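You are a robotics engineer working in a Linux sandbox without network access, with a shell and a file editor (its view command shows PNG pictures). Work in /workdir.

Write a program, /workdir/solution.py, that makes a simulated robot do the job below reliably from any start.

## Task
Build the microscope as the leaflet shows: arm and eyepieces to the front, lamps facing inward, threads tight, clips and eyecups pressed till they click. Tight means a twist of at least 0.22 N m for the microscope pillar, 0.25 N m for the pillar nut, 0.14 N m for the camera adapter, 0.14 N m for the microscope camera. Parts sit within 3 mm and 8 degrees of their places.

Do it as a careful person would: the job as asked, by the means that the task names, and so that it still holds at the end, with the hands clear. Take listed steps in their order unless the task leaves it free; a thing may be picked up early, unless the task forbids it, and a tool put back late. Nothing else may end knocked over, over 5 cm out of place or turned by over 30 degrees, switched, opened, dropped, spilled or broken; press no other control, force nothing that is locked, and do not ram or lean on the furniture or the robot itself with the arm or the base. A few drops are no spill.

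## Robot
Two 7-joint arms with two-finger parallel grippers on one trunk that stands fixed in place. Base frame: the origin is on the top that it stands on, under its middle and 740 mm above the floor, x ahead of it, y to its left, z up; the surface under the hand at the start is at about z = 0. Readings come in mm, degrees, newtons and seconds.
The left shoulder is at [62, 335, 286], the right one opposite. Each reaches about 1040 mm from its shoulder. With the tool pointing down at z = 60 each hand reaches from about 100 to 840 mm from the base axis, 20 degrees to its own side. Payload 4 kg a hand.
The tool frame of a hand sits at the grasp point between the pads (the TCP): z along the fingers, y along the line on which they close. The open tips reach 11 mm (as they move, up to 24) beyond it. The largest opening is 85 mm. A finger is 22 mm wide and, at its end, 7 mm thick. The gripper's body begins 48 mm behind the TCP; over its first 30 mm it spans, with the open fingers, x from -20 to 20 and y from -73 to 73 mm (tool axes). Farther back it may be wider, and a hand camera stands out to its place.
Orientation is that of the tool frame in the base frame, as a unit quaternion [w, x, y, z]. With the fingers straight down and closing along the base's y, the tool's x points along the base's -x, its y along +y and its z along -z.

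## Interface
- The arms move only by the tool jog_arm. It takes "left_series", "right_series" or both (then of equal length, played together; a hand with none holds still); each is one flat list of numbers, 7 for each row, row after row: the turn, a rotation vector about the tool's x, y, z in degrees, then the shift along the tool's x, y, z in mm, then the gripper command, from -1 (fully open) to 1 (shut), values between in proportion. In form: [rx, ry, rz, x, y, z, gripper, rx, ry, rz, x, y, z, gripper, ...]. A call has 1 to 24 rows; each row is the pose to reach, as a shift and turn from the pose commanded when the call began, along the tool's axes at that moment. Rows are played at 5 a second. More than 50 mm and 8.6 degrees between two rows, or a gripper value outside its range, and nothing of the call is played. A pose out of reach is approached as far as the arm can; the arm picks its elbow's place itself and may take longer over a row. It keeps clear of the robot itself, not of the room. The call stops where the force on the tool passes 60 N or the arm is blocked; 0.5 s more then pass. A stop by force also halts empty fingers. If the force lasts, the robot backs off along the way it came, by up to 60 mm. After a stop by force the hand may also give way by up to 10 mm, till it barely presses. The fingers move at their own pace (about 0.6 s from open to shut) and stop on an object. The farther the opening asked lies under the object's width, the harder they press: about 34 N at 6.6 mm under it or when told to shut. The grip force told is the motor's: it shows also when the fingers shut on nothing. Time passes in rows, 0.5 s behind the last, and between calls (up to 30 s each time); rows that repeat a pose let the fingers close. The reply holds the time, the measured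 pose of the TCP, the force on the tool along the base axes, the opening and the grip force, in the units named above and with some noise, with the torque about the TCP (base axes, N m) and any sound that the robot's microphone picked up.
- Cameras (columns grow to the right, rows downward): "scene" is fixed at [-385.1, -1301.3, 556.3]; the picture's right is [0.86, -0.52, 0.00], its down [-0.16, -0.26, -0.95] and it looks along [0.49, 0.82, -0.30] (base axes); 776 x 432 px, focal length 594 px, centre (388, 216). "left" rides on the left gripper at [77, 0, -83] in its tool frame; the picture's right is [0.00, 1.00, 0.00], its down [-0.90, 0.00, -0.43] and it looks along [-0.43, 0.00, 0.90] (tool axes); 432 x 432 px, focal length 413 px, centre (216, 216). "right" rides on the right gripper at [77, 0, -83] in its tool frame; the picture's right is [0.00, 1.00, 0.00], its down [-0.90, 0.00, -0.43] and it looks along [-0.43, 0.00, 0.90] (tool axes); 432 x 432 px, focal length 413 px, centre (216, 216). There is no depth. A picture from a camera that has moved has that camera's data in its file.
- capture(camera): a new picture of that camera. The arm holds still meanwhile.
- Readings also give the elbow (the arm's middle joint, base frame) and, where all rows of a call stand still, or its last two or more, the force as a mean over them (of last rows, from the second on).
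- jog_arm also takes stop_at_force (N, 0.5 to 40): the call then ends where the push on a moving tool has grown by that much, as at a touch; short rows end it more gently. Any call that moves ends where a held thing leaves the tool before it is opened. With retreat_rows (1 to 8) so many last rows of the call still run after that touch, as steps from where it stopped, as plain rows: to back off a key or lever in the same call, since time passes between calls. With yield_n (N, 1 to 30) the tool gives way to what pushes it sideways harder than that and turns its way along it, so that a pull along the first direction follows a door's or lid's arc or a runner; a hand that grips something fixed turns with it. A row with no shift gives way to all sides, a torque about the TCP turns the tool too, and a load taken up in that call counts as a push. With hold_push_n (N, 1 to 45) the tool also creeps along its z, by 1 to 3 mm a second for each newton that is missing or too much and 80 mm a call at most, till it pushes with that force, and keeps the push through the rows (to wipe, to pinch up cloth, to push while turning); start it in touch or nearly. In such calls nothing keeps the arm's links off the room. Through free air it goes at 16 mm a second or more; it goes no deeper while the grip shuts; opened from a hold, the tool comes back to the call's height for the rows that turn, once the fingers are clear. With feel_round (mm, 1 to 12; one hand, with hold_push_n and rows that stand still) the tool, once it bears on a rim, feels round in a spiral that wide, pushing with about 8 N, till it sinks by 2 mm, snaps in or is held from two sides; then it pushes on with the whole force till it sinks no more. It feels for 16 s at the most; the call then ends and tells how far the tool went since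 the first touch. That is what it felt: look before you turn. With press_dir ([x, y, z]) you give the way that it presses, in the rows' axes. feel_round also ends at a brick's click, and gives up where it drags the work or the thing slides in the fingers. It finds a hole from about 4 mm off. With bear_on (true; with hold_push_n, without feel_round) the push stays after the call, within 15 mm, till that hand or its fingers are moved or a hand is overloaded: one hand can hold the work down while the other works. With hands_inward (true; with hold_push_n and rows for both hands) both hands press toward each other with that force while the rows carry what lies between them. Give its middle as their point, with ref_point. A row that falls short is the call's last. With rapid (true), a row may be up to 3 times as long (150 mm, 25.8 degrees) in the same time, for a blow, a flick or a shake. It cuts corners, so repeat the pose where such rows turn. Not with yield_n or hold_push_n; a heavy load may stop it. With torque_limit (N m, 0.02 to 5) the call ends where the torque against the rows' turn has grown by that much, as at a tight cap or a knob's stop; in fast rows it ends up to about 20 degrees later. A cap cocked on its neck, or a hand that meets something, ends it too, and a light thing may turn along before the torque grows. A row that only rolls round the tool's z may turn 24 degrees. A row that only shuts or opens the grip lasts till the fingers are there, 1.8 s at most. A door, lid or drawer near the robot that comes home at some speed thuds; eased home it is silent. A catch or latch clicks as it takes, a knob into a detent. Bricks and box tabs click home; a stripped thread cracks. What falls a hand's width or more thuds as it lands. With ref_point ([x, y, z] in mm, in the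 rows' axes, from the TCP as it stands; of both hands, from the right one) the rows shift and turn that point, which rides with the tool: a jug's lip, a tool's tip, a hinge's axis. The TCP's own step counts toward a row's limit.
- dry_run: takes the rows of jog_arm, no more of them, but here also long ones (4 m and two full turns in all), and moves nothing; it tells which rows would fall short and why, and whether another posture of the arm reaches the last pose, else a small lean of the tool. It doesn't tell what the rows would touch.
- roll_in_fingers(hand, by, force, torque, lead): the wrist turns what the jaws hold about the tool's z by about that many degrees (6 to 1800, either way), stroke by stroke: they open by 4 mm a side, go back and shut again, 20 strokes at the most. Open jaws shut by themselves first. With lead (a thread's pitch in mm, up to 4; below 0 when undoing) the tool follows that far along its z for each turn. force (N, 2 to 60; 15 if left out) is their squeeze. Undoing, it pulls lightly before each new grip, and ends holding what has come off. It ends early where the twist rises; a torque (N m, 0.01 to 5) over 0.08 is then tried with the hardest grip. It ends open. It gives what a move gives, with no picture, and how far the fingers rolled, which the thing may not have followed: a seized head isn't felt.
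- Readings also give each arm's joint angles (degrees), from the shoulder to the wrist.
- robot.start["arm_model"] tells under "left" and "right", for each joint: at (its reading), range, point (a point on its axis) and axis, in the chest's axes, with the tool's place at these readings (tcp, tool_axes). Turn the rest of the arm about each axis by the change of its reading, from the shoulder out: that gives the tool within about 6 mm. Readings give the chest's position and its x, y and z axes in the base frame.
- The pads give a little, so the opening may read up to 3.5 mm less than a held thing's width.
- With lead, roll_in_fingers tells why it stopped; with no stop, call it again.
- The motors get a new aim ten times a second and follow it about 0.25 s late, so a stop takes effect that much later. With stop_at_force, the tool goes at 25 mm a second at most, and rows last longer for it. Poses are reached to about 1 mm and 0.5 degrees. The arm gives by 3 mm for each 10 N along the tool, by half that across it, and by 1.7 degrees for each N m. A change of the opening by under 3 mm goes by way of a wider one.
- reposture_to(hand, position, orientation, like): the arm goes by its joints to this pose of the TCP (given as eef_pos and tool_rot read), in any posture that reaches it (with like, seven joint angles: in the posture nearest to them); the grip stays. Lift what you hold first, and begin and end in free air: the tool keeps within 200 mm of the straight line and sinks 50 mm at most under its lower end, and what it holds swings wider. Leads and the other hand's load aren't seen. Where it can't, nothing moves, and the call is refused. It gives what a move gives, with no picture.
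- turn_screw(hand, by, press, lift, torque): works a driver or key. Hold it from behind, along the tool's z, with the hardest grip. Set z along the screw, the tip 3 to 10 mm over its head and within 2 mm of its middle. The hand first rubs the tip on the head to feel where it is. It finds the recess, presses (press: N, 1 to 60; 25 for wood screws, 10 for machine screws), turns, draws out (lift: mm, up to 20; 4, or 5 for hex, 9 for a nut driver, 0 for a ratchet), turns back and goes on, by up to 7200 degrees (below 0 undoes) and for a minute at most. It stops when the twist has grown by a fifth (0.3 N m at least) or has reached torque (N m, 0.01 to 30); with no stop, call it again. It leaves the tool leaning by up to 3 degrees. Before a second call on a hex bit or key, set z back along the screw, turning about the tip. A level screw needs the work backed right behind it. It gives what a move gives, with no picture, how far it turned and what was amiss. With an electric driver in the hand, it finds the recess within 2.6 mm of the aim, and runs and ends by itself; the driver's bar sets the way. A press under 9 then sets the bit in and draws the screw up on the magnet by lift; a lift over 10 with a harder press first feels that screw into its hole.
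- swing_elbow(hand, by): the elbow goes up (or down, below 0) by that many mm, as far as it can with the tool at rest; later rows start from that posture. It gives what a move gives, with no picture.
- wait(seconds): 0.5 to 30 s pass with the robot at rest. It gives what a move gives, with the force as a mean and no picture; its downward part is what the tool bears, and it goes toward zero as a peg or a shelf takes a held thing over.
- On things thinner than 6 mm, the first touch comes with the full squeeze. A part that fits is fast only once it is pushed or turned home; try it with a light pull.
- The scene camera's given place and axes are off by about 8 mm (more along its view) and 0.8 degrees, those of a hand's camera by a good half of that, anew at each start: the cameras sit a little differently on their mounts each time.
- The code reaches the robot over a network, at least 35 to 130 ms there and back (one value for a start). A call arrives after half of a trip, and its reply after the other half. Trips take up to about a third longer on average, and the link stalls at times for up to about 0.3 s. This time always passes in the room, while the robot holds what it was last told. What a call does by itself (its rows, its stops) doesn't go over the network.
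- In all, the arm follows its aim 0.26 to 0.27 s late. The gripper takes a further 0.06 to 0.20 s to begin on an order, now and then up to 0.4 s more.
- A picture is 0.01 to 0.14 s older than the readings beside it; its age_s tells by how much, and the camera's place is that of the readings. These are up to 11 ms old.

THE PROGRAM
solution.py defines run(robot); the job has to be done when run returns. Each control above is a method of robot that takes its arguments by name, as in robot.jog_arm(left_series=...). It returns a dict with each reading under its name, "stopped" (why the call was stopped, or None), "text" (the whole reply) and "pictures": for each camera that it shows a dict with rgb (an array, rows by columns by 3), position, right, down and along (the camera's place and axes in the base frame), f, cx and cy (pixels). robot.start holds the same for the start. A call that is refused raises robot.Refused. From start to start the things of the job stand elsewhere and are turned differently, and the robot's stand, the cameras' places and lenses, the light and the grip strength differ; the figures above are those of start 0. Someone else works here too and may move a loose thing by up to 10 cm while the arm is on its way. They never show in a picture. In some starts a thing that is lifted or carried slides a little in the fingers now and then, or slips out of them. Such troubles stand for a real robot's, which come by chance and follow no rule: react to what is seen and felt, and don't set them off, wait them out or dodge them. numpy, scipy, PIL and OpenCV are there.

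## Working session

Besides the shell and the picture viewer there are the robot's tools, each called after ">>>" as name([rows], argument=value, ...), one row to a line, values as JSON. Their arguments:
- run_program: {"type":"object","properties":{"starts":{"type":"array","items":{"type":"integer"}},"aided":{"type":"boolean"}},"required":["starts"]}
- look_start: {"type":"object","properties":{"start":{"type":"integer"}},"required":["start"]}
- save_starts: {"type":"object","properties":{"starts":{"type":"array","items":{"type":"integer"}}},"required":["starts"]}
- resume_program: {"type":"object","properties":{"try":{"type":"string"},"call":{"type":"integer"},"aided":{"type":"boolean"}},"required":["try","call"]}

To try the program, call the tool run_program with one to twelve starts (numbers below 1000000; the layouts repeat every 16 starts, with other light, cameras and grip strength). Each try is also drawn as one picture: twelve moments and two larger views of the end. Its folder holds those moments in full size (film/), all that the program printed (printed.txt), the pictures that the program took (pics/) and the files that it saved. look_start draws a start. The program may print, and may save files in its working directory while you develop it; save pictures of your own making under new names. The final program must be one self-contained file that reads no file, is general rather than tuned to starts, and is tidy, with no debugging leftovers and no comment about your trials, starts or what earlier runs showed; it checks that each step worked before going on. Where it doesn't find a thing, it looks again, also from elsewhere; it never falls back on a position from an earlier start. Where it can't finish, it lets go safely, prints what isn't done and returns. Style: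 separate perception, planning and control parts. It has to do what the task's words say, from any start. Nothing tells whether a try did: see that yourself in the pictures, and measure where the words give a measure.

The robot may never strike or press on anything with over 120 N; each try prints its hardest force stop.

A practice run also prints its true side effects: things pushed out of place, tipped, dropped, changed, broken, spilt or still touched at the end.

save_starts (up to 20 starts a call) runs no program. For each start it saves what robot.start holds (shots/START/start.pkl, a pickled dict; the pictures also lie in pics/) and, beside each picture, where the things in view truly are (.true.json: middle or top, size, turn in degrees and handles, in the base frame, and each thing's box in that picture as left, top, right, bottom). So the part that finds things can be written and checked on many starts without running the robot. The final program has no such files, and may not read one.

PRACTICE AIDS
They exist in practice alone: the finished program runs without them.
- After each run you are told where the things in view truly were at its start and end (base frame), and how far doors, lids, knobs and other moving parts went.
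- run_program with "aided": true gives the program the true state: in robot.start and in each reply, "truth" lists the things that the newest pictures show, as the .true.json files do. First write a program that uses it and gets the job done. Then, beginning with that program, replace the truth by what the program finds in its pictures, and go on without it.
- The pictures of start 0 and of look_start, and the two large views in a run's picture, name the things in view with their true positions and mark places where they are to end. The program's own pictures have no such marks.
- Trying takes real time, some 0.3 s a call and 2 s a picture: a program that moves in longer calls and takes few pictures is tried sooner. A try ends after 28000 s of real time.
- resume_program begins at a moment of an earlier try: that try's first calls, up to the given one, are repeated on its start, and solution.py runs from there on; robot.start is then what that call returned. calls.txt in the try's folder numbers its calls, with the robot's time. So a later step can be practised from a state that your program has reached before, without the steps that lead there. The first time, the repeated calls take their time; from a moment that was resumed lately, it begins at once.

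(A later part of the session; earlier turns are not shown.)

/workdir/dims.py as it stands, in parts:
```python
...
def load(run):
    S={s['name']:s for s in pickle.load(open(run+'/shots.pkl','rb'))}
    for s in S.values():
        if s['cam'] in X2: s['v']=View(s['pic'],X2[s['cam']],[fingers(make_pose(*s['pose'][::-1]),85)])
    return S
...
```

```bash
cd /workdir; tail -n 75 runs/029_start22/log.txt | cut -c1-330
```

```text
 342    510 seen lamp [-0.17  0.33 -0.03  0.6   0.34  0.74] 0.48 k0342_18
 353    524 grip 16.10 26.7 [ 0.26 -0.18 -0.25] [-0.14 -0.44  1.05 -0.07 -0.03 -0.15]
 355    525 in hand [ 0.27  0.05  0.1  -0.03  0.04  0.05] 0.23 k0355_19
 359    532 in hand [-3.66 -0.06  3.54  0.23  0.22 -0.  ] 0.34 0.51 k0359_20
 359    532 PRINT The lamp has slid in the fingers by 5 mm and 0 degrees.
 362    534 in hand [-0.26 -0.05  0.12  0.11 -0.06 -0.05] 0.50 0.52 k0362_21
 362    534 locate base [ 0.36 -1.18 -0.   -0.   -0.   -0.11] 0.55 2587 k0362_22
 376    548   lower 17.00 True [-0.86  0.03 19.84 -0.09  0.19 -0.26] 
 378    551   force [-0.58 -0.02  6.19] at [-0.25  0.55 19.84 -0.07  0.17 -0.34] 
 387    560   lower 17.00 True [ 2.54 -0.17 18.66 -0.1  -0.58  0.16] 
 388    561   force [1.66 0.12 1.65] at [ 2.03  0.02 19.06 -0.1  -0.58  0.16] 
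 389    563   lower 4 True [ 2.53  0.03 18.56 -0.1  -0.58  0.16] 
 391    565   force [ 3.18 -0.03  3.83] at [ 2.53  0.14 18.56 -0.06 -0.58 -0.  ] 
 393    567   force [3.49 0.36 2.86] at [ 2.6   0.11 18.67  0.02 -0.66  0.02] 
 395    569   lower 4 False [ 3.35 -0.03  3.54 -0.16 -0.48  0.06] 
 396    570   force [ 3.18 -0.59  1.36] at [ 3.35 -0.03  3.44 -0.16 -0.48  0.06] 
 398    573   lower -3 True [ 3.61 -0.48 -1.98 -0.   -0.32  0.09] 
 400    576   force [-0.09 -0.13  3.94] at [ 3.61 -0.38 -1.98 -0.   -0.32  0.09] 
 409    586 after [ 0.25 -0.23 -0.48  0.13  0.19 -0.05] 0.53 361 k0409_23
 409    586 ===== fit the second lamp real 632 cpu 111
 410    586 not reached left 15 180 left hand would fall short: row 18, 19, 20 (row 18: the arm would meet the robot's body; short by 21.0 mm and 108.0 degrees; another posture of the arm reaches the last pose)
 411    586 not reached left 25 180 left hand would fall short: row 18, 19, 20 (row 18: the arm would meet the robot's body; short by 21.0 mm and 113.0 degrees; another posture of the arm reaches the last pose)
 412    586 not reached left -15 0 left hand would fall short: row 7, 8, 9, 10, 11, 12, 13 (row 7: joint 6, 7 at its end (1 is at the shoulder); short by 3.0 mm and 10.0 degrees; another posture of the arm reaches the last pose)
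 413    586 not reached left -25 0 left hand would fall short: row 7, 8, 9, 10, 11, 12, 13 (row 7: joint 6, 7 at its end (1 is at the shoulder); short by 1.0 mm and 5.0 degrees; another posture of the arm reaches the last pose)
 414    586 not reached left 15 180 left hand would fall short: row 18, 19, 20 (row 18: the arm would meet the robot's body; short by 21.0 mm and 108.0 degrees; another posture of the arm reaches the last pose)
 415    586 not reached left 25 180 left hand would fall short: row 18, 19, 20 (row 18: the arm would meet the robot's body; short by 21.0 mm and 113.0 degrees; another posture of the arm reaches the last pose)
 416    586 not reached left -15 0 left hand would fall short: row 7, 8, 9, 10, 11, 12, 13 (row 7: joint 6, 7 at its end (1 is at the shoulder); short by 3.0 mm and 10.0 degrees; another posture of the arm reaches the last pose)
 417    586 not reached left -25 0 left hand would fall short: row 7, 8, 9, 10, 11, 12, 13 (row 7: joint 6, 7 at its end (1 is at the shoulder); short by 1.0 mm and 5.0 degrees; another posture of the arm reaches the last pose)
 418    586 not reached left 15 180 left hand would fall short: row 18, 19, 20 (row 18: the arm would meet the robot's body; short by 21.0 mm and 108.0 degrees; another posture of the arm reaches the last pose)
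 419    586 not reached left 25 180 left hand would fall short: row 18, 19, 20 (row 18: the arm would meet the robot's body; short by 21.0 mm and 113.0 degrees; another posture of the arm reaches the last pose)
 420    586 not reached left -15 0 left hand would fall short: row 7, 8, 9, 10, 11, 12, 13 (row 7: joint 6, 7 at its end (1 is at the shoulder); short by 3.0 mm and 10.0 degrees; another posture of the arm reaches the last pose)
 421    586 not reached left -25 0 left hand would fall short: row 7, 8, 9, 10, 11, 12, 13 (row 7: joint 6, 7 at its end (1 is at the shoulder); short by 1.0 mm and 5.0 degrees; another posture of the arm reaches the last pose)
 422    586 not reached left 15 180 left hand would fall short: row 18, 19, 20 (row 18: the arm would meet the robot's body; short by 21.0 mm and 108.0 degrees; another posture of the arm reaches the last pose)
 423    586 not reached left 25 180 left hand would fall short: row 18, 19, 20 (row 18: the arm would meet the robot's body; short by 21.0 mm and 113.0 degrees; another posture of the arm reaches the last pose)
 424    586 not reached left -15 0 left hand would fall short: row 7, 8, 9, 10, 11, 12, 13 (row 7: joint 6, 7 at its end (1 is at the shoulder); short by 3.0 mm and 10.0 degrees; another posture of the arm reaches the last pose)
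 425    586 not reached left -25 0 left hand would fall short: row 7, 8, 9, 10, 11, 12, 13 (row 7: joint 6, 7 at its end (1 is at the shoulder); short by 1.0 mm and 5.0 degrees; another posture of the arm reaches the last pose)
 425    586 PRINT Trying to fit the second lamp: no hand can bring the lamp to its place.
 425    586 TROUBLE no hand can bring the lamp to its place
 426    586 not reached left 15 180 left hand would fall short: row 18, 19, 20 (row 18: the arm would meet the robot's body; short by 21.0 mm and 108.0 degrees; another posture of the arm reaches the last pose)
 427    586 not reached left 25 180 left hand would fall short: row 18, 19, 20 (row 18: the arm would meet the robot's body; short by 21.0 mm and 113.0 degrees; another posture of the arm reaches the last pose)
 428    586 not reached left -15 0 left hand would fall short: row 7, 8, 9, 10, 11, 12, 13 (row 7: joint 6, 7 at its end (1 is at the shoulder); short by 3.0 mm and 10.0 degrees; another posture of the arm reaches the last pose)
 429    586 not reached left -25 0 left hand would fall short: row 7, 8, 9, 10, 11, 12, 13 (row 7: joint 6, 7 at its end (1 is at the shoulder); short by 1.0 mm and 5.0 degrees; another posture of the arm reaches the last pose)
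 430    586 not reached left 15 180 left hand would fall short: row 18, 19, 20 (row 18: the arm would meet the robot's body; short by 21.0 mm and 108.0 degrees; another posture of the arm reaches the last pose)
 431    586 not reached left 25 180 left hand would fall short: row 18, 19, 20 (row 18: the arm would meet the robot's body; short by 21.0 mm and 113.0 degrees; another posture of the arm reaches the last pose)
 432    586 not reached left -15 0 left hand would fall short: row 7, 8, 9, 10, 11, 12, 13 (row 7: joint 6, 7 at its end (1 is at the shoulder); short by 3.0 mm and 10.0 degrees; another posture of the arm reaches the last pose)
 433    586 not reached left -25 0 left hand would fall short: row 7, 8, 9, 10, 11, 12, 13 (row 7: joint 6, 7 at its end (1 is at the shoulder); short by 1.0 mm and 5.0 degrees; another posture of the arm reaches the last pose)
 434    586 not reached left 15 180 left hand would fall short: row 18, 19, 20 (row 18: the arm would meet the robot's body; short by 21.0 mm and 108.0 degrees; another posture of the arm reaches the last pose)
 435    586 not reached left 25 180 left hand would fall short: row 18, 19, 20 (row 18: the arm would meet the robot's body; short by 21.0 mm and 113.0 degrees; another posture of the arm reaches the last pose)
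 436    586 not reached left -15 0 left hand would fall short: row 7, 8, 9, 10, 11, 12, 13 (row 7: joint 6, 7 at its end (1 is at the shoulder); short by 3.0 mm and 10.0 degrees; another posture of the arm reaches the last pose)
 437    586 not reached left -25 0 left hand would fall short: row 7, 8, 9, 10, 11, 12, 13 (row 7: joint 6, 7 at its end (1 is at the shoulder); short by 1.0 mm and 5.0 degrees; another posture of the arm reaches the last pose)
 438    586 not reached left 15 180 left hand would fall short: row 18, 19, 20 (row 18: the arm would meet the robot's body; short by 21.0 mm and 108.0 degrees; another posture of the arm reaches the last pose)
 439    586 not reached left 25 180 left hand would fall short: row 18, 19, 20 (row 18: the arm would meet the robot's body; short by 21.0 mm and 113.0 degrees; another posture of the arm reaches the last pose)
 440    586 not reached left -15 0 left hand would fall short: row 7, 8, 9, 10, 11, 12, 13 (row 7: joint 6, 7 at its end (1 is at the shoulder); short by 3.0 mm and 10.0 degrees; another posture of the arm reaches the last pose)
 441    586 not reached left -25 0 left hand would fall short: row 7, 8, 9, 10, 11, 12, 13 (row 7: joint 6, 7 at its end (1 is at the shoulder); short by 1.0 mm and 5.0 degrees; another posture of the arm reaches the last pose)
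 441    586 PRINT Trying to fit the second lamp: no hand can bring the lamp to its place.
 441    586 TROUBLE no hand can bring the lamp to its place
 442    586 not reached left 15 180 left hand would fall short: row 18, 19, 20 (row 18: the arm would meet the robot's body; short by 21.0 mm and 108.0 degrees; another posture of the arm reaches the last pose)
 443    586 not reached left 25 180 left hand would fall short: row 18, 19, 20 (row 18: the arm would meet the robot's body; short by 21.0 mm and 113.0 degrees; another posture of the arm reaches the last pose)
 444    586 not reached left -15 0 left hand would fall short: row 7, 8, 9, 10, 11, 12, 13 (row 7: joint 6, 7 at its end (1 is at the shoulder); short by 3.0 mm and 10.0 degrees; another posture of the arm reaches the last pose)
 445    586 not reached left -25 0 left hand would fall short: row 7, 8, 9, 10, 11, 12, 13 (row 7: joint 6, 7 at its end (1 is at the shoulder); short by 1.0 mm and 5.0 degrees; another posture of the arm reaches the last pose)
 446    586 not reached left 15 180 left hand would fall short: row 18, 19, 20 (row 18: the arm would meet the robot's body; short by 21.0 mm and 108.0 degrees; another posture of the arm reaches the last pose)
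 447    586 not reached left 25 180 left hand would fall short: row 18, 19, 20 (row 18: the arm would meet the robot's body; short by 21.0 mm and 113.0 degrees; another posture of the arm reaches the last pose)
 448    586 not reached left -15 0 left hand would fall short: row 7, 8, 9, 10, 11, 12, 13 (row 7: joint 6, 7 at its end (1 is at the shoulder); short by 3.0 mm and 10.0 degrees; another posture of the arm reaches the last pose)
 449    586 not reached left -25 0 left hand would fall short: row 7, 8, 9, 10, 11, 12, 13 (row 7: joint 6, 7 at its end (1 is at the shoulder); short by 1.0 mm and 5.0 degrees; another posture of the arm reaches the last pose)
 450    586 not reached left 15 180 left hand would fall short: row 18, 19, 20 (row 18: the arm would meet the robot's body; short by 21.0 mm and 108.0 degrees; another posture of the arm reaches the last pose)
 451    586 not reached left 25 180 left hand would fall short: row 18, 19, 20 (row 18: the arm would meet the robot's body; short by 21.0 mm and 113.0 degrees; another posture of the arm reaches the last pose)
 452    586 not reached left -15 0 left hand would fall short: row 7, 8, 9, 10, 11, 12, 13 (row 7: joint 6, 7 at its end (1 is at the shoulder); short by 3.0 mm and 10.0 degrees; another posture of the arm reaches the last pose)
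 453    586 not reached left -25 0 left hand would fall short: row 7, 8, 9, 10, 11, 12, 13 (row 7: joint 6, 7 at its end (1 is at the shoulder); short by 1.0 mm and 5.0 degrees; another posture of the arm reaches the last pose)
 454    586 not reached left 15 180 left hand would fall short: row 18, 19, 20 (row 18: the arm would meet the robot's body; short by 21.0 mm and 108.0 degrees; another posture of the arm reaches the last pose)
 455    586 not reached left 25 180 left hand would fall short: row 18, 19, 20 (row 18: the arm would meet the robot's body; short by 21.0 mm and 113.0 degrees; another posture of the arm reaches the last pose)
 456    586 not reached left -15 0 left hand would fall short: row 7, 8, 9, 10, 11, 12, 13 (row 7: joint 6, 7 at its end (1 is at the shoulder); short by 3.0 mm and 10.0 degrees; another posture of the arm reaches the last pose)
 457    586 not reached left -25 0 left hand would fall short: row 7, 8, 9, 10, 11, 12, 13 (row 7: joint 6, 7 at its end (1 is at the shoulder); short by 1.0 mm and 5.0 degrees; another posture of the arm reaches the last pose)
 457    586 PRINT Trying to fit the second lamp: no hand can bring the lamp to its place.
 457    586 TROUBLE no hand can bring the lamp to its place
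 457    586 PRINT Giving up: dev: too many troubles. Not done: fit the second lamp, fit the pillar, tighten the pillar, fit the riser sleeve, fit the focus arm, fit the collar, fit the pillar nut, turn the arm to the front, fit the zoom body, fit the viewing head, fit the relay lens, fit the camera adapter, fit the camera, fit t
```

```bash
cd /workdir; sed -n 1,75p runs/029_start31/log.txt | cut -c1-200; echo; grep -n "seen\|in hand\|locate\|PRINT\|after" runs/029_start22/log.txt | head -40 | cut -c1-200; ls runs/029_start31/keep | head -60
```

```text
   8     24 strength [16.5, 17.1]
  92    136 mount left [ 2.96 -0.64  2.41 -0.09 -0.18  0.13]
  92    136 mount right [ 4.14 -3.32  4.81 -0.14  0.08 -0.49]
  92    136 parts; missing [] racks 2 cpu 74 clip 282,127,6 L0 q0.88 | clip 280,169,6 L0 q0.87 | head 352,-187,-0 L0 q0.78 | disc 257,236,12 L0 q0.75 | zoom 94,-163,-0 L0 q0.69 | lamp 425,328,3 L3 q0.
 120    218 mount left [ 2.92 -0.69  2.36 -0.09 -0.18  0.12]
 120    218 mount right [ 4.07 -3.39  4.85 -0.15  0.08 -0.49]
 120    218 ===== fit the stage disc real 294 cpu 87
 122    232 plan disc right 0 30 cost 0.39
 126    245 seen disc [-0.14  0.1  -0.    0.   -0.    0.  ] 0.67 k0126_0
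 133    255 grip 57.80 20.5 [ 0.37 -0.01  0.09] [-0.06 -0.55 -0.36 -0.14  0.08 -0.13]
 135    256 in hand [-0.26 -0.44  0.53  0.35  0.41 -0.01] 0.55 k0135_1
 139    262 in hand [-0.89  0.04 -0.12  0.11  0.3  -0.01] 0.80 0.80 k0139_2
 142    264 in hand [-0.47  0.16  0.    0.11  0.22 -0.01] 0.64 0.64 k0142_3
 142    264 locate base [ 0.    0.23 -0.    0.    0.   -0.01] 0.70 2589 k0142_4
 155    278   lower -2.50 True [ 0.74 -0.37 -0.5  -0.33  0.43 -0.  ] 
 156    279   force [-0.4  -0.12  0.67] at [ 0.78 -0.34 -0.5  -0.25  0.34 -0.  ] 
 157    281   lower -3.50 True [ 0.76  0.23 -0.3  -0.25  0.34 -0.  ] 
 159    283   force [-0.18 -0.79  4.95] at [ 0.68  0.23 -0.5  -0.42  0.36 -0.  ] 
 168    293 after [ 2.72 -0.95  1.73  0.18  0.4  -0.  ] 0.82 366 k0168_5
 168    293 ===== fit the first clip real 357 cpu 92
 169    293 plan clip right 0 45 cost 0.34
 173    309 seen clip [-0.16  0.57 -0.   -0.   -0.    0.46] 0.85 k0173_6
 187    324 grip 12.10 20.7 [0.09 0.01 0.37] [-0.1  -0.18 -0.18  0.    0.    0.1 ]
 189    325 in hand [-0.07  0.09  0.02 -0.    0.   -0.01] 0.62 k0189_7
 194    332 in hand [ 0.12  0.2   0.15  0.   -0.06 -0.02] 0.57 0.57 k0194_8
 197    334 in hand [-0.13  0.02  0.01  0.01 -0.09 -0.02] 0.51 0.53 k0197_9
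 197    334 locate base [-0.16 -0.04 -0.   -0.    0.   -0.03] 0.73 2584 k0197_10
 211    348   lower 2.30 False [ 0.49 -0.21  2.2   0.41 -0.07  0.08] 
 212    350   force [0.15 0.67 0.09] at [ 0.49 -0.21  2.1   0.41 -0.07  0.08] 
 213    351   SOUND snap
 213    351   lower -3 True [ 0.17  0.17  0.    0.41 -0.07  0.08] snap
 215    354   force [-0.7  -0.69  4.7 ] at [ 0.17  0.17  0.    0.41 -0.07  0.08] snap
 224    363 after [-0.08 -0.   -0.2  -0.03 -0.01  0.82] 0.90 182 k0224_11
 224    363 ===== fit the second clip real 421 cpu 104
 225    363 plan clip right 0 0 cost 0.46
 228    377 seen clip [ 0.01  0.21  0.   -0.    0.   -0.  ] 0.84 k0228_12
 242    392 grip 12.20 20.5 [-0.13  0.18  0.17] [-0.3  -0.3   1.12 -0.34 -0.12 -0.13]
 244    393 in hand [-0.4  -0.33 -0.36  0.    0.33  0.08] 0.77 k0244_13
 249    400 in hand [-0.01  0.21  0.04 -0.    0.45 -0.04] 0.73 0.73 k0249_14
 252    402 in hand [-0.03 -0.36 -0.08  0.03  0.33  0.18] 0.73 0.75 k0252_15
 252    402 locate base [ 0.15  0.43 -0.    0.    0.    0.13] 0.60 2394 k0252_16
 266    417   lower 2.30 False [ 0.15 -0.63  1.    0.23  0.11  0.09] 
 267    418   force [ 0.38  0.32 -0.24] at [ 0.15 -0.63  1.    0.23  0.11  0.09] 
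 268    420   SOUND snap
 268    420   lower -3 True [ 0.36 -0.72 -0.1   0.23  0.11  0.09] snap
 270    422   force [-0.08 -0.7   4.24] at [ 0.36 -0.72 -0.1   0.23  0.11  0.09] snap
 279    432 after [-0.26 -0.4   0.21  0.02 -0.04 -0.16] 0.85 187 k0279_17
 279    432 ===== fit the first lamp real 486 cpu 115
 282    440 plan lamp left 25 180 cost 1.80
 286    447 seen lamp [ 0.72  0.83 -0.25  0.69  0.41  0.5 ] 0.67 k0286_18
 300    464 grip 16.00 20.4 [ 0.55 -0.1   1.26] [ 0.27 -0.23  0.21 -0.12  0.15 -0.12]
 302    465 in hand [ 0.09  0.08  0.11 -0.   -0.02 -0.06] 0.27 k0302_19
 307    472 in hand [ 8.61  0.1  -0.19 -0.32  2.    0.  ] 0.21 0.34 k0307_20
 307    472 PRINT The lamp has slid in the fingers by 9 mm and 2 degrees.
 311    475 in hand [-0.11 -0.14 -0.03 -0.41 -0.03  0.21] 0.37 0.42 k0311_21
 311    475 locate base [ 0.33 -3.54 -0.    0.   -0.    0.01] 0.67 2645 k0311_22
 325    488   lower 17.00 True [-0.51 -0.38 24.17  0.2   0.45  0.06] 
 327    491   force [-2.07 -0.98 -3.57] at [ 0.95 -0.68 22.85  0.14  0.19 -0.04] 
 329    493   lower 17.00 True [ 0.98 -0.54 22.94  0.09 -0.06 -0.14] 
 331    496   force [-1.26 -1.05 -3.1 ] at [ 0.99 -0.44 22.85  0.18  0.03 -0.2 ] 
 340    505   lower 17.00 True [ 1.62 -0.19 22.36 -0.53  0.18 -0.03] 
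 342    507   force [ 1.99 -0.99  4.51] at [ 2.39 -0.19 21.65 -0.45  0.1  -0.01] 
 344    509   lower 17.00 True [ 2.77 -0.25 21.45 -0.52  0.02 -0.03] 
 345    510   force [ 1.93 -0.92  1.31] at [ 2.55 -0.24 21.56 -0.41  0.26 -0.17] 
 347    512   lower 4 True [ 2.35 -0.25 21.86 -0.41  0.26 -0.17] 
 349    515   force [ 1.53 -0.56  2.91] at [ 3.12 -0.19 20.95 -0.49  0.18 -0.19] 
 350    516   force [ 2.78 -0.91  3.59] at [ 3.11 -0.15 20.95 -0.43  0.08 -0.09] 
 352    518   lower 4 True [ 4.85 -0.47 19.15 -0.31  0.17 -0.23] 
 354    520   force [ 3.6  -0.53  5.8 ] at [ 4.91 -0.77 19.25 -0.31  0.01 -0.23] 
 356    522   force [ 3.66 -0.17  5.34] at [ 5.01 -0.76 19.05 -0.31  0.01 -0.23] 
 358    524   lower 4 True [ 6.14 -0.85 17.85 -0.23  0.09 -0.21] 
 360    527   force [5.57 0.32 4.98] at [ 6.19 -0.89 17.84 -0.27 -0.07 -0.06] 
 362    529   force [4.24 0.68 5.45] at [ 6.24 -0.84 17.65 -0.23  0.09 -0.21] 
 364    531   lower 4 True [ 7.39 -0.71 16.74 -0.23 -0.07 -0.21] 
 366    533   force [ 4.56 -0.76  5.91] at [ 8.16 -0.56 15.34 -0.11 -0.15 -0.35] 

9: 132    256 seen disc [-0.48  0.38 -0.    0.   -0.    0.  ] 0.69 k0132_0
11: 146    271 in hand [-0.61 -0.59  0.29  0.45  0.43  0.  ] 0.49 k0146_1
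12: 151    281 in hand [-0.76  0.35  0.3   0.26  0.44 -0.01] 0.77 0.77 k0151_2
13: 155    284 in hand [-0.68  0.4  -0.03  0.18  0.28 -0.01] 0.60 0.59 k0155_3
14: 155    284 locate base [-0.17  0.38 -0.    0.    0.    0.03] 0.70 2369 k0155_4
19: 182    313 after [ 0.56 -0.36  0.4   0.05  0.02 -0.  ] 0.71 312 k0182_5
22: 187    328 seen clip [-0.07  0.85 -0.   -0.   -0.    0.52] 0.85 k0187_6
24: 203    343 in hand [-0.04 -0.09  0.02  0.   -0.02  0.  ] 0.61 k0203_7
25: 207    350 in hand [-1.69 -0.19  1.58  0.01 -3.65  1.01] 0.47 0.64 k0207_8
26: 207    350 PRINT The clip has slid in the fingers by 2 mm and 4 degrees.
27: 210    352 in hand [-0.   -0.12  0.05 -0.01 -0.04 -0.  ] 0.69 0.70 k0210_9
28: 210    352 locate base [ 0.05 -0.1  -0.   -0.    0.   -0.06] 0.72 2467 k0210_10
53: 269    419 after [-0.02  0.41 -0.36 -0.04 -0.05 -7.17] 0.93 178 k0269_11
56: 274    431 seen clip [-0.28  0.69  0.   -0.   -0.    0.38] 0.88 k0274_12
58: 290    446 in hand [-0.2  -0.14 -0.09  0.01 -0.02  0.1 ] 0.80 k0290_13
59: 295    454 in hand [-0.02 -0.23  0.04 -0.    0.15 -0.04] 0.73 0.76 k0295_14
60: 298    456 in hand [-0.08 -0.21  0.01  0.02  0.53  0.17] 0.77 0.78 k0298_15
61: 298    456 locate base [ 0.29  0.44 -0.    0.    0.    0.26] 0.63 2067 k0298_16
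72: 336    498 after [ 0.15 -0.46  0.5   0.01  0.13 -0.3 ] 0.86 192 k0336_17
75: 342    510 seen lamp [-0.17  0.33 -0.03  0.6   0.34  0.74] 0.48 k0342_18
77: 355    525 in hand [ 0.27  0.05  0.1  -0.03  0.04  0.05] 0.23 k0355_19
78: 359    532 in hand [-3.66 -0.06  3.54  0.23  0.22 -0.  ] 0.34 0.51 k0359_20
79: 359    532 PRINT The lamp has slid in the fingers by 5 mm and 0 degrees.
80: 362    534 in hand [-0.26 -0.05  0.12  0.11 -0.06 -0.05] 0.50 0.52 k0362_21
81: 362    534 locate base [ 0.36 -1.18 -0.   -0.   -0.   -0.11] 0.55 2587 k0362_22
93: 409    586 after [ 0.25 -0.23 -0.48  0.13  0.19 -0.05] 0.53 361 k0409_23
111: 425    586 PRINT Trying to fit the second lamp: no hand can bring the lamp to its place.
129: 441    586 PRINT Trying to fit the second lamp: no hand can bring the lamp to its place.
147: 457    586 PRINT Trying to fit the second lamp: no hand can bring the lamp to its place.
149: 457    586 PRINT Giving up: dev: too many troubles. Not done: fit the second lamp, fit the pillar, tighten the pillar, fit the riser sleeve, fit the focus arm, fit the collar, fit the pillar nut,
k0126_0.jpg
k0126_0.pkl
k0135_1.jpg
k0135_1.pkl
k0139_2.jpg
k0139_2.pkl
k0142_3.jpg
k0142_3.pkl
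k0142_4.jpg
k0142_4.pkl
k0168_5.jpg
k0168_5.pkl
k0173_6.jpg
k0173_6.pkl
k0189_7.jpg
k0189_7.pkl
k0194_8.jpg
k0194_8.pkl
k0197_10.jpg
k0197_10.pkl
k0197_9.jpg
k0197_9.pkl
k0224_11.jpg
k0224_11.pkl
k0228_12.jpg
k0228_12.pkl
k0244_13.jpg
k0244_13.pkl
k0249_14.jpg
k0249_14.pkl
k0252_15.jpg
k0252_15.pkl
k0252_16.jpg
k0252_16.pkl
k0279_17.jpg
k0279_17.pkl
k0286_18.jpg
k0286_18.pkl
k0302_19.jpg
k0302_19.pkl
k0307_20.jpg
k0307_20.pkl
k0311_21.jpg
k0311_21.pkl
k0311_22.jpg
k0311_22.pkl
k0406_23.jpg
k0406_23.pkl
k0510_24.jpg
k0510_24.pkl
k0521_25.jpg
k0521_25.pkl
k0525_26.jpg
k0525_26.pkl
k0528_27.jpg
k0528_27.pkl
k0528_28.jpg
k0528_28.pkl
s0092.pkl
s0417.pkl
```

```bash
cd /workdir; cat dev.py | head -60; cat lib.py; python3 - <<'E'
import cv2,numpy as np,pickle
rows=[]
for r,names in (('029_start31',['k0302_19','k0307_20','k0521_25','k0525_26']),('029_start22',['k0355_19','k0359_20','k0203_7','k0207_8'])):
    ims=[cv2.imdecode(pickle.load(open(f'runs/{r}/keep/{n}.pkl','rb'))['views'][0]['jpg'],1)[...,::-1] for n in names]
    rows.append(np.hstack(ims))
    rows.append(np.hstack([cv2.resize(cv2.imread(f'runs/{r}/keep/{n}.jpg'),(432,432)) for n in names]))
cv2.imwrite('tmp/a.png',np.vstack(rows))
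E
```

```text
exec(open('/workdir/lib.py').read())
import json,os
RUNS=sorted([os.path.basename(p) for p in glob.glob('/workdir/runs/02[78]_start*')],key=lambda r:int(r.split('start')[1])%16)
def load_survey(run):
    d=pickle.load(open(f'/workdir/runs/{run}/survey.pkl','rb')); out=[]
    for q in d['views']:
        T=q['told']; v=View(dict(rgb=q['rgb'],position=T[:3,3],right=T[:3,0],down=T[:3,1],along=T[:3,2],f=q["f"],cx=216,cy=216),q["side"])
        v.own_parts=[Body(Mesh([block(*b,DARK) for b in finger_boxes(q['width'])]),q['hand'])]; v.side=q['side']; v.d=q; out.append(v)
    return out,d['start']
NAMES={'microscope base':'base','stage disc':'disc','stage clip':'clip','side lamp':'lamp','microscope pillar':'pillar','riser sleeve':'sleeve','focus arm':'arm','pillar collar':'collar','pillar nut':'nut','zoom body':'zoom','viewing head':'head','relay lens':'relay','camera adapter':'adapter','microscope camera':'camera','eyepiece':'eyepiece','eyecup':'eyecup'}
def truth(n):
    out=[]
    for f in glob.glob(f'/workdir/shots/{n%16}/pics/*.true.json'):
        T=json.load(open(f)); T=T['things'] if isinstance(T,dict) else T
        for t in T:
            e=(NAMES.get(t['name'],t['name']),tuple(t['centre']))
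            if e not in out: out.append(e)
    return out
def calibrated(n):
    r=RUNS[n]; V,s=load_survey(r); f=f'/workdir/tmp/cal_{r}.pkl'
    if not os.path.exists(f): calibrate(V,{'left':np.eye(4),'right':np.eye(4)}); pickle.dump([v.pose for v in V],open(f,'wb'))
    for v,p in zip(V,pickle.load(open(f,'rb'))): v.pose=p
    return V,s
def fixtures(s): return [Body(PEDESTAL,shift(*Linkage(s,k).shoulder[:2])) for k in('left','right')]+[Body(MAST,np.eye(4))]
def ortho(v,c,r=70,z=0,size=260):
    g=np.linspace(r,-r,size); X,Y=np.meshgrid(g,g,indexing='ij')
    px=v.project(np.stack([X+c[0],Y+c[1],0*X+z],-1))[0].astype(np.float32)
    return (255*(cv2.remap(v.rgb[...,::-1].copy(),px[...,0],px[...,1],cv2.INTER_CUBIC)/255)**.8).astype(np.uint8)
import glob,pickle,time,sys
for _f in sorted(glob.glob('/workdir/src/*.py')): exec(compile(open(_f).read(),_f,'exec'))
np.set_printoptions(precision=2,suppress=True,linewidth=160)
def loadv(f,width=None):
    d=pickle.load(open(f,'rb')); T=d['told']
    v=View(dict(rgb=d['rgb'],position=T[:3,3],right=T[:3,0],down=T[:3,1],along=T[:3,2],f=d['f'],cx=d['rgb'].shape[1]/2,cy=d['rgb'].shape[0]/2),d.get('side')); v.pose=d['pose']; v.d=d
    if d.get('hand') is not None and d.get('width') is not None: v.own_parts=[Body(Mesh([block(*b,DARK) for b in finger_boxes(d['width'])]),d['hand'])]
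    return v
def draw(body,v,others=(),size=340,pad=12):
    o=Outline(body,v,others)
    if not len(o.index): return np.zeros((size,size,3),np.uint8)
    c=(o.pixels.min(0)+o.pixels.max(0))/2; r=np.ptp(o.pixels,axis=0).max()/2+pad; k=size/2/r
    im=cv2.warpAffine(v.rgb[...,::-1].copy(),np.array([[k,0,size/2-k*c[0]],[0,k,size/2-k*c[1]]]),(size,size),flags=cv2.INTER_CUBIC)
    im=(255*(im/255)**.75).astype(np.uint8)
    pl,f=o.nearest(np.zeros(len(o.index)),1.0)
    for p,ff in zip((o.pixels-c)*k+size/2,f): cv2.circle(im,(int(p[0]*16),int(p[1]*16)),14,(0,255,0) if ff>.3 else (0,0,255),-1,cv2.LINE_AA,4)
    return im
def sheet(ims,out='/workdir/tmp/a.png',cols=5):
    ims=list(ims)
    while len(ims)%cols: ims.append(ims[0]*0)
    cv2.imwrite(out,np.vstack([np.hstack(ims[i:i+cols]) for i in range(0,len(ims),cols)]))
```

View /workdir/tmp/a.png

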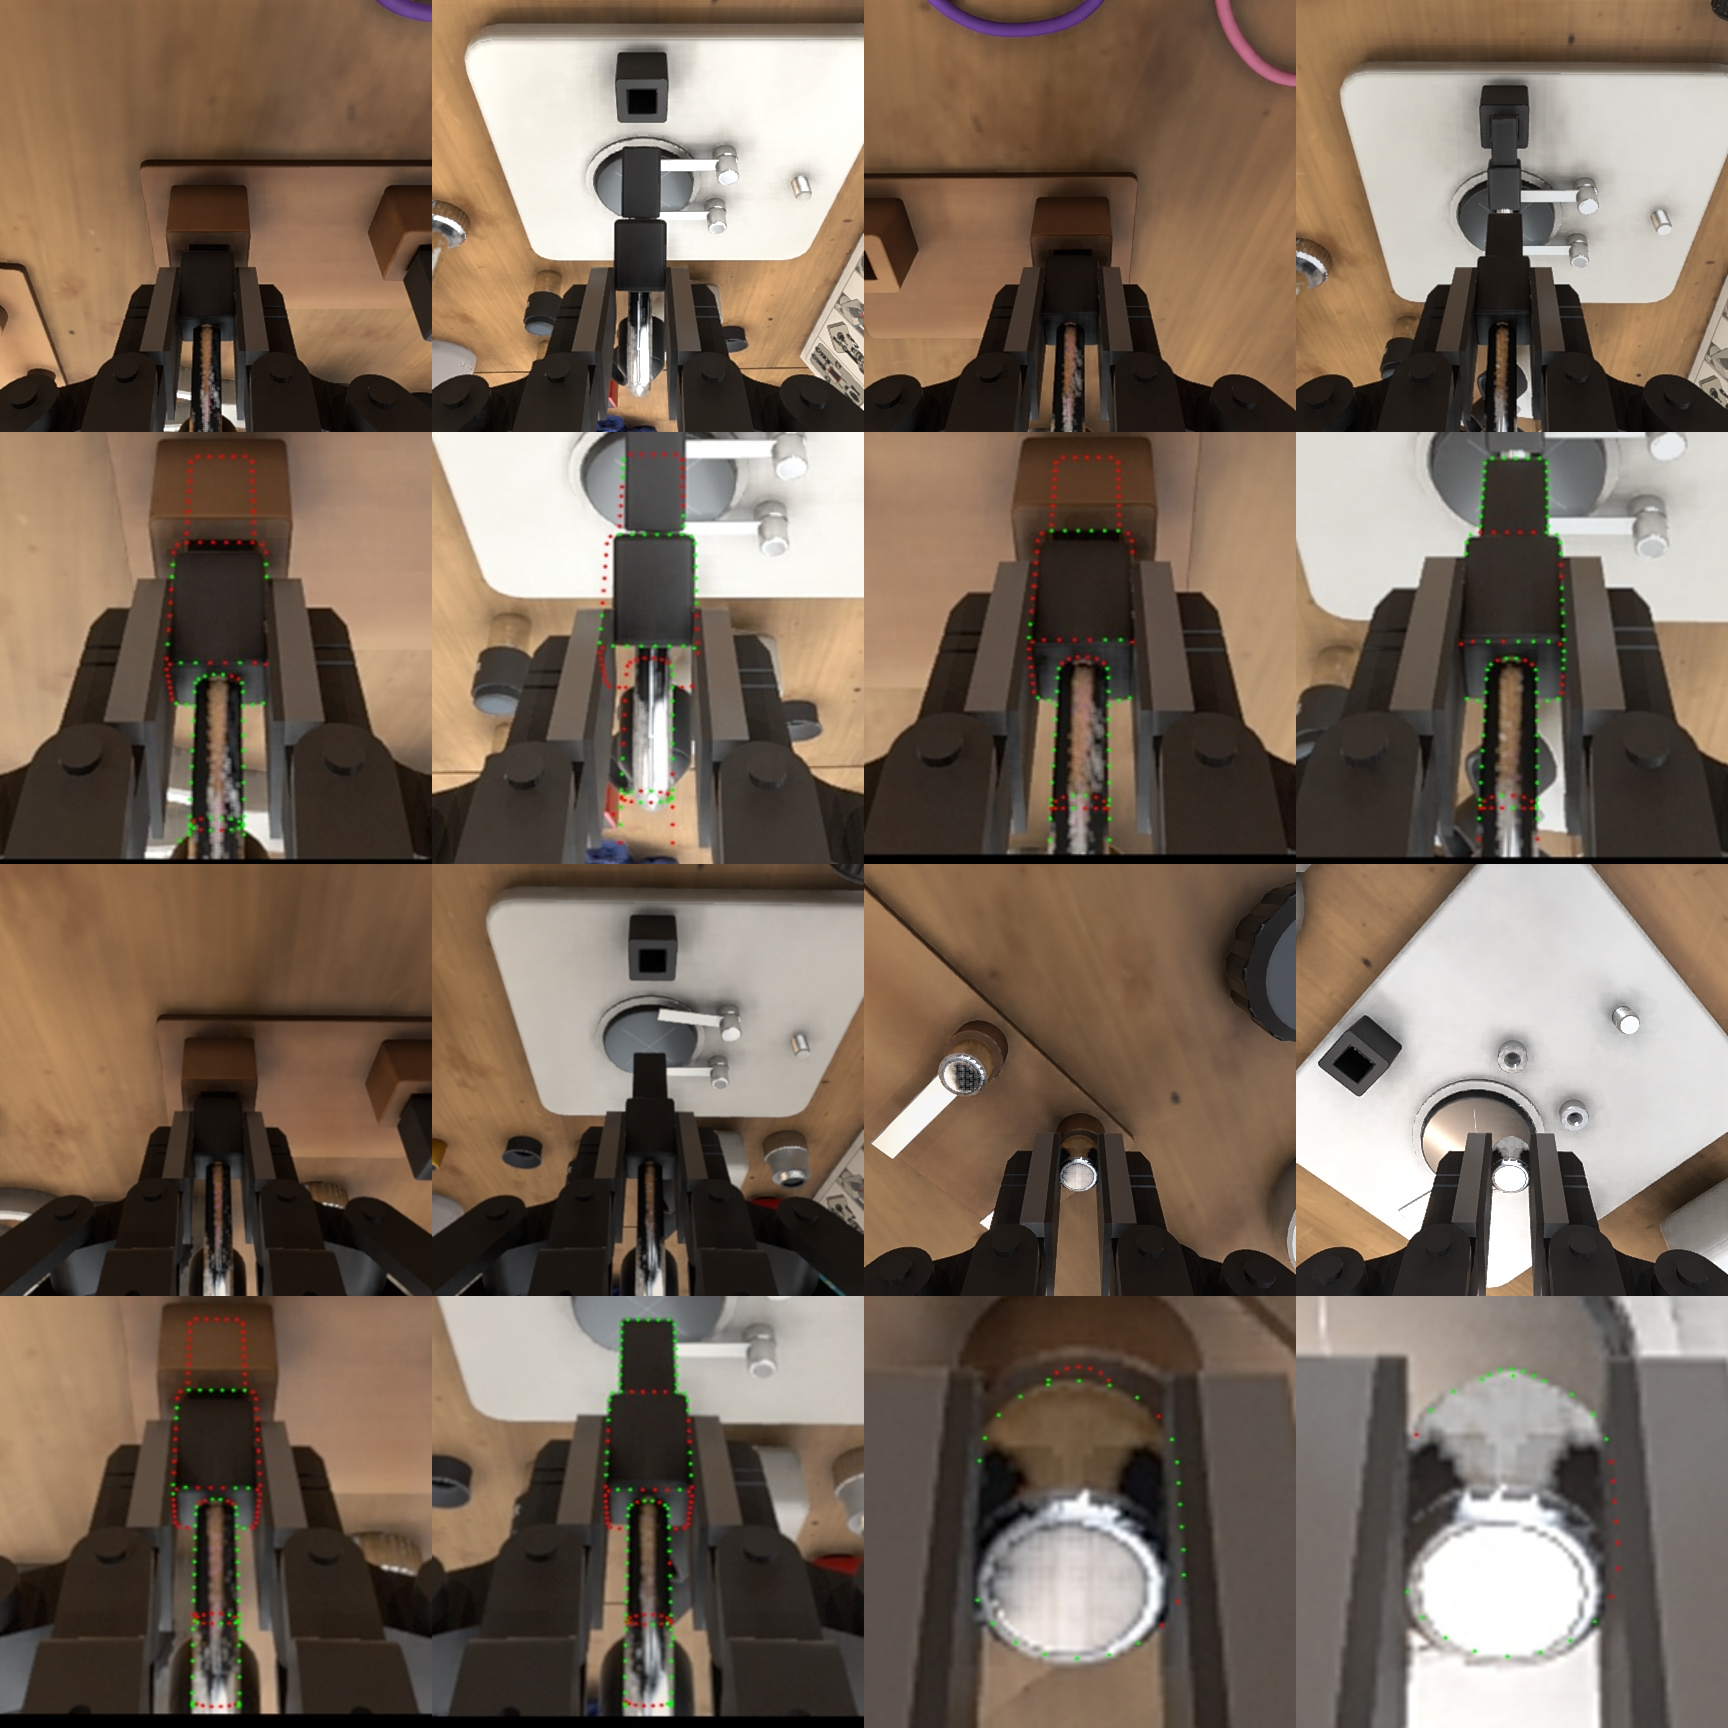

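```bash
cd /workdir; awk '/===== fit the pillar real/,/===== fit the riser/' runs/029_start19/log.txt | cut -c1-170 | grep -v "lower\|  force" | head -50; awk '/===== fit the pillar nut/,/===== fit the zoom/' runs/029_start19/log.txt | cut -c1-170 | tail -n 32
```

```text
 402    585 ===== fit the pillar real 622 cpu 112
 403    585 plan pillar right 0 345 cost 1.37
 406    591 seen pillar [ 0.94  0.19 -0.   -0.    0.    0.  ] 0.53 k0406_30
 416    603 grip 21.30 21.8 [ 0.   -0.22  0.73] [-0.33 -0.37  0.38  0.01  0.11  0.4 ]
 418    604 in hand [-0.06  0.47  0.19 -0.06 -0.19  0.  ] 0.50 k0418_31
 422    611 in hand [-2.12 -0.01  0.02  0.06  0.45  0.  ] 0.63 0.70 k0422_32
 422    611 PRINT The pillar has slid in the fingers by 2 mm and 0 degrees.
 425    613 in hand [-0.06  0.03 -0.04 -0.02  0.06  0.  ] 0.70 0.70 k0425_33
 425    613 locate base [-2.79 -1.82 -0.    0.    0.    0.06] 0.66 1547 k0425_34
 503    699   stroke 120 False -0.50 [ 3.2  1.1 -0.5] [0.01 0.05 0.05] [-0.4 -1. ] 
 515    718   stroke 295 False -1.40 [-0.3 -0.5  5.2] [0.02 0.01 0.03] [-0.62 -1.08] 
 527    736   stroke 475 False -1.80 [-0.9 -2.3  4. ] [0.03 0.03 0.07] [-0.26 -0.04] 
 539    755   stroke 655 False -2.80 [-0.8  0.1  2.4] [0.01 0.02 0.  ] [-0.2   0.07] 
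 551    773   stroke 836 False -3.00 [-0.7  0.5  5.1] [0.05 0.03 0.03] [-0.21 -0.41] 
 561    790   stroke 1016 False -4.50 [-1.2  0.6  2.6] [-0.01  0.06  0.05] [0.2  0.26] 
 573    809   stroke 1196 False -4.20 [-1.9  3.   4.3] [0.06 0.06 0.02] [-0.12 -0.93] 
 585    827   stroke 1376 False -6.10 [ 2.3 -1.7  4.3] [0.01 0.08 0.06] [ 0.12 -0.35] 
 597    842   stroke 1418 True -6.20 [-0.3  1.4 -0.7] [ 0.    0.03 -0.11] [0.21 0.04] 
 612    863   tighten False 0.19 [ 3.72  3.22 -0.08] [ -0.15   1.69 182.41] 
 621    874 after [ 1.8  -0.09 -1.77  0.03  0.22  0.  ] 0.66 337 k0621_35
 621    874 ===== tighten the pillar real 938 cpu 116
 623    878 plan pillar left -55 270 cost 5.48
 628    891 locate base [ 2.15 -1.03 -0.   -0.    0.   -0.2 ] 0.74 1037 k0628_36
 628    891 locate pillar [ 0.2   0.09 -0.    0.   -0.    0.  ] 0.64 324 k0628_37
 643    909 grip 41.10 21.7 [-0.05 -0.01  0.21] [-0.38 -0.31 -0.27 -0.31  0.02 -0.13]
 648    918   tighten False 0.25 [  4.39 -13.09   0.06] [ 2.84 10.48 23.9 ] 
 656    928 ===== fit the riser sleeve real 986 cpu 119
 913   1285 seen nut [-0.76 -0.29  0.   -0.   -0.    0.  ] 0.51 k0913_62
 926   1299 grip 39.50 21.5 [ 0.13 -0.04  0.27] [-0.5  -0.68 -0.31 -0.26  0.02 -0.28]
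 928   1300 in hand [-0.2   0.15 -0.03 -0.04  0.21 -0.  ] 0.28 k0928_63
 932   1308 in hand [ 0.53  0.12  0.55 -0.04  0.28  0.  ] 0.32 0.33 k0932_64
 935   1310 in hand [ 0.53  0.4   0.48 -0.07  0.22  0.  ] 0.35 0.37 k0935_65
 935   1310 locate base [ 0.1  -0.02 -0.    0.   -0.   -0.08] 0.75 1168 k0935_66
 935   1310 locate pillar [-0.27 -0.99 -0.    0.    0.    0.  ] 0.59 314 k0935_67
 942   1319   lower 6.50 True [-0.98  1.39  9.4  -0.11  0.03  0.24] 
 943   1320   force [-0.66  2.72  1.24] at [-0.98  1.39  9.4  -0.11  0.03  0.24] 
 945   1322   lower 6 True [-0.99  1.44  9.5  -0.22  0.05  0.12] 
 947   1325   force [-1.38  0.98  4.72] at [-0.97  1.43  9.4   0.    0.02 -0.23] 
 948   1328   stroke 103 False -0.50 [1.5 2.4 4.1] [0.   0.01 0.02] [0.93 0.73] 
 960   1346   stroke 279 False -0.90 [2.1 0.6 4. ] [0.1  0.1  0.04] [ 0.39 -0.05] 
 972   1366   stroke 459 False -1.20 [1.9 0.4 3.1] [-0.01 -0.18  0.03] [ 0.1  -0.55] 
 982   1383   stroke 639 False -2.50 [ 0.3 -1.   3.5] [ 0.   -0.16 -0.03] [ 0.02 -0.2 ] 
 991   1400   stroke 819 False -3.70 [1.6 0.9 3.9] [-0.02 -0.1   0.03] [ 0.05 -0.53] 
1003   1419   stroke 999 False -4.20 [ 0.6 -1.   5.6] [0.11 0.   0.01] [ 0.09 -0.61] 
1012   1435   stroke 1179 False -4.90 [ 3.3 -0.8  4.6] [0.05 0.1  0.04] [-0.18  0.2 ] 
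1024   1454   stroke 1359 False -5.50 [-2.4 -0.4  2.5] [0.02 0.05 0.05] [-0.17 -0.04] 
1036   1472   stroke 1537 False -5.70 [-0.4 -0.4  3.9] [-0.01  0.08  0.04] [-0.37  0.89] 
1048   1491   stroke 1715 False -7.20 [ 0.5 -1.3  4.9] [0.01 0.09 0.02] [0.02 0.87] 
1060   1510   stroke 1895 False -8.40 [0.  2.7 5. ] [-0.05  0.04  0.02] [-0.21  0.75] 
1072   1528   stroke 2076 False -8.90 [-0.2  2.8  3.4] [-0.04  0.03  0.06] [-0.26 -0.47] 
1084   1545   stroke 2168 True -8.80 [ 1.5 -0.6  0.7] [-0.05 -0.02 -0.12] [-0.58 -0.02] 
1098   1564   tighten False 0.27 [-0.25 -2.24  0.67] [ 0.67 -0.98 16.4 ] 
1107   1574 after [-0.57  0.77  1.21 -0.07 -0.04  0.  ] 0.39 491 k1107_68
1107   1574 ===== turn the arm to the front real 1632 cpu 164
1113   1582 locate base [ 2.54 -0.42 -0.   -0.   -0.    0.05] 0.73 1384 k1113_69
1113   1582 locate focus arm [-2.26  0.7  -0.   -0.   -0.   -1.98] 0.58 2354 k1113_70
1113   1582 locate focus arm [-0.02 -0.   -0.   -0.   -0.   -0.01] 0.58 2354 k1113_71
1113   1582 skew focus arm 1.07
1113   1582 ===== fit the zoom body real 1639 cpu 165
```

```bash
cd /workdir; awk '/===== fit the camera adapter/,/===== fit the second eyepiece/' runs/029_start19/log.txt | cut -c1-170; grep "=====" runs/029_start19/log.txt; grep -n "in hand" runs/029_start19/log.txt | tail -n 8 | cut -c1-150
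```

```text
1284   1790 ===== fit the camera adapter real 1830 cpu 188
1285   1790 plan adapter right 0 270 cost 0.00
1289   1797 seen adapter [-0.17 -0.21  0.    0.   -0.   -0.  ] 0.72 k1289_90
1303   1811 grip 33.70 21.7 [-0.17  0.11  0.15] [ 0.29 -0.14 -0.21 -0.32  0.16  0.4 ]
1305   1812 in hand [-0.11 -0.05  0.07  0.03 -0.58  0.  ] 0.61 k1305_91
1310   1822 in hand [-0.5   0.43  0.2   0.19 -0.58  0.01] 0.58 0.58 k1310_92
1313   1824 in hand [-0.47  0.63 -0.08  0.18 -0.15  0.01] 0.58 0.57 k1313_93
1313   1824 locate viewing head [-0.77 -1.4  -0.    0.    0.   -0.86] 0.55 1344 k1313_94
1327   1838   lower 3.00 False [ 0.24  0.58  3.01  0.28  0.23 -0.44] 
1328   1840   force [ 0.65 -1.    1.37] at [ 0.14  0.58  3.01  0.28  0.23 -0.44] 
1329   1841   lower 0 True [ 0.05 -0.12  2.51  0.28  0.34 -0.44] 
1331   1844   force [ 0.34 -2.76  4.69] at [ 0.14  0.19  2.51  0.05  0.23 -0.44] 
1333   1845   force [ 0.37 -1.61  4.65] at [ 0.14 -0.21  2.41  0.05  0.23 -0.44] 
1334   1847   lower -0.59 True [ 0.14 -0.22  2.51  0.16  0.23 -0.44] 
1336   1849   force [0.23 0.03 5.  ] at [ 0.14 -0.22  2.41  0.16  0.23 -0.44] 
1337   1853   stroke 125 False -0.30 [-2.7  1.8  8.8] [0.04 0.05 0.02] [-1.27 -0.81] 
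1349   1871   stroke 303 False -0.80 [-1.6  1.1  8.6] [ 0.08  0.09 -0.01] [ 0.6  -0.51] 
1358   1888   stroke 478 False -1.50 [-1.3  1.1  9.8] [ 0.14  0.06 -0.01] [0.63 0.08] 
1370   1906   stroke 652 False -1.00 [-1.9  1.6  7.2] [0.06 0.01 0.02] [-0.19 -0.42] 
1382   1925   stroke 831 False -2.80 [-0.4 -1.9  8.1] [-0.02 -0.15  0.  ] [-0.02 -0.39] 
1392   1942   stroke 1015 False -2.80 [-2.4  0.9  8.8] [ 0.   -0.02  0.03] [0.17 0.26] 
1404   1958   stroke 1066 True -2.80 [1.1 0.5 0.9] [ 0.03  0.03 -0.01] [ 0.88 -0.  ] 
1418   1975   tighten True 0.01 [-0.16  0.02  0.67] [ 0.77 -0.52 44.3 ] 
1426   1984 after [ 0.72 -0.39 -0.92  0.08  0.36  0.  ] 0.71 546 k1426_95
1426   1984 ===== fit the camera real 2070 cpu 192
1427   1984 plan camera right 0 270 cost 0.03
1430   1990 seen camera [-0.23  0.01 -0.   -0.   -0.   -0.5 ] 0.53 k1430_96
1444   2005 grip 47.90 22.0 [-0.27 -0.13  0.09] [ 0.18 -0.5   0.35 -0.17  0.32  0.11]
1446   2006 in hand [-0.75  0.15  0.44 -0.06  0.04  0.03] 0.53 k1446_97
1451   2016 in hand [-0.16  0.24  0.51  0.05  0.05 -0.01] 0.71 0.72 k1451_98
1454   2018 in hand [-0.63  0.48  0.11 -0.03  0.18  0.01] 0.71 0.71 k1454_99
1454   2018 locate viewing head [  1.21   1.59  -0.    -0.     0.   -11.66] 0.55 772 k1454_100
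1468   2032   lower 1.00 True [-0.19 -0.03  2.19  0.11 -0.14  0.32] 
1469   2034   force [ 0.45 -0.59  1.2 ] at [-0.19 -0.03  2.19  0.11 -0.14  0.32] 
1470   2035   lower -1 True [-0.1  -0.01  2.19  0.11 -0.14  0.32] 
1472   2038   force [0.3  0.12 4.19] at [-0.1  -0.01  2.19  0.11 -0.14  0.32] 
1473   2041   stroke 112 False -0.20 [-2.6  1.1  6.4] [0.06 0.08 0.02] [-0.07 -0.65] 
1485   2062   stroke 294 False -0.40 [-2.1  1.4 11. ] [0.1  0.15 0.03] [0.35 0.24] 
1497   2081   stroke 475 False -1.40 [ 0.3  0.8 10.1] [ 0.08 -0.07  0.  ] [ 0.51 -0.21] 
1509   2101   stroke 655 False -1.70 [-1.9 -0.2  7.6] [-0.12 -0.03  0.03] [0.2  0.13] 
1521   2121   stroke 834 False -1.90 [-2.8  1.1  7.6] [0.05 0.07 0.03] [-0.47 -0.15] 
1533   2141   stroke 1014 False -1.70 [-3.2 -1.2  7.3] [-0.13  0.16  0.03] [0.29 0.52] 
1545   2157   stroke 1064 True -1.70 [-0.5 -0.8  1.5] [ 0.01 -0.02  0.  ] [-0.19 -0.08] 
1556   2171   tighten True -0.04 [-0.6   0.16  0.28] [ 0.51 -0.33 38.8 ] 
1564   2180 after [-0.09 -0.5  -1.31  0.19 -0.18  8.34] 0.87 663 k1564_101
1564   2180 ===== fit the first eyepiece real 2317 cpu 194
1565   2180 plan eyepiece right 15 225 cost 0.65
1569   2192 seen eyepiece [-0.04  0.12 -0.    0.   -0.    0.  ] 0.59 k1569_102
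1583   2206 grip 29.50 21.6 [0.22 0.07 0.24] [ 0.76  0.51  0.15  0.38  0.14 -0.48]
1585   2207 in hand [-0.1  -0.57  0.39 -0.14  0.71  0.05] 0.55 k1585_103
1590   2215 in hand [ 0.45  0.26  0.65 -0.19  0.08  0.05] 0.50 0.52 k1590_104
1593   2217 in hand [ 0.37  0.36  0.8  -0.09  0.15  0.03] 0.49 0.50 k1593_105
1593   2217 locate viewing head [ 1.3  -0.45  0.    0.    0.   -1.39] 0.52 1588 k1593_106
1607   2232   lower 19.50 False [ 0.57 -0.25 19.59 -0.02 -0.08 -0.19] 
1608   2233   force [ 0.22 -0.07  0.14] at [ 0.47 -0.19 19.59 -0.1   0.   -0.28] 
1609   2234   lower 4 False [ 0.43 -0.45  3.73 -0.1   0.   -0.28] 
1610   2235   force [ 0.2  -0.07 -0.18] at [ 0.5  -0.51  3.95 -0.1   0.   -0.28] 
1611   2237   lower -3 True [ 0.71 -0.37  1.77 -0.02 -0.08 -0.19] 
1613   2240   force [0.62 0.05 4.58] at [ 0.48 -0.4   1.58 -0.15 -0.15 -0.24] 
1622   2249 after [ 0.3   0.66  1.   -0.15  0.    0.  ] 0.71 153 k1622_107
1622   2249 ===== fit the second eyepiece real 2385 cpu 200
 122    219 ===== fit the stage disc real 277 cpu 80
 177    302 ===== fit the first clip real 358 cpu 90
 226    362 ===== fit the second clip real 418 cpu 97
 282    430 ===== fit the first lamp real 483 cpu 105
 341    502 ===== fit the second lamp real 544 cpu 109
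 402    585 ===== fit the pillar real 622 cpu 112
 621    874 ===== tighten the pillar real 938 cpu 116
 656    928 ===== fit the riser sleeve real 986 cpu 119
 732   1030 ===== fit the focus arm real 1088 cpu 125
 809   1123 ===== fit the collar real 1194 cpu 130
 866   1196 ===== fit the pillar nut real 1259 cpu 140
1107   1574 ===== turn the arm to the front real 1632 cpu 164
1113   1582 ===== fit the zoom body real 1639 cpu 165
1171   1655 ===== fit the viewing head real 1709 cpu 174
1226   1721 ===== fit the relay lens real 1771 cpu 181
1284   1790 ===== fit the camera adapter real 1830 cpu 188
1426   1984 ===== fit the camera real 2070 cpu 192
1564   2180 ===== fit the first eyepiece real 2317 cpu 194
1622   2249 ===== fit the second eyepiece real 2385 cpu 200
324:1451   2016 in hand [-0.16  0.24  0.51  0.05  0.05 -0.01] 0.71 0.72 k1451_98
325:1454   2018 in hand [-0.63  0.48  0.11 -0.03  0.18  0.01] 0.71 0.71 k1454_99
344:1585   2207 in hand [-0.1  -0.57  0.39 -0.14  0.71  0.05] 0.55 k1585_103
345:1590   2215 in hand [ 0.45  0.26  0.65 -0.19  0.08  0.05] 0.50 0.52 k1590_104
346:1593   2217 in hand [ 0.37  0.36  0.8  -0.09  0.15  0.03] 0.49 0.50 k1593_105
359:1642   2275 in hand [-0.39 -0.53  0.55 -0.18  0.73  0.06] 0.52 k1642_109
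360:1646   2283 in hand [-0.96  0.47  4.35  0.01 -4.9  -0.  ] 0.19 0.53 k1646_110
362:1650   2286 in hand [ 0.17 -0.1  -0.05  0.15  0.24 -0.03] 0.53 0.52 k1650_111
```

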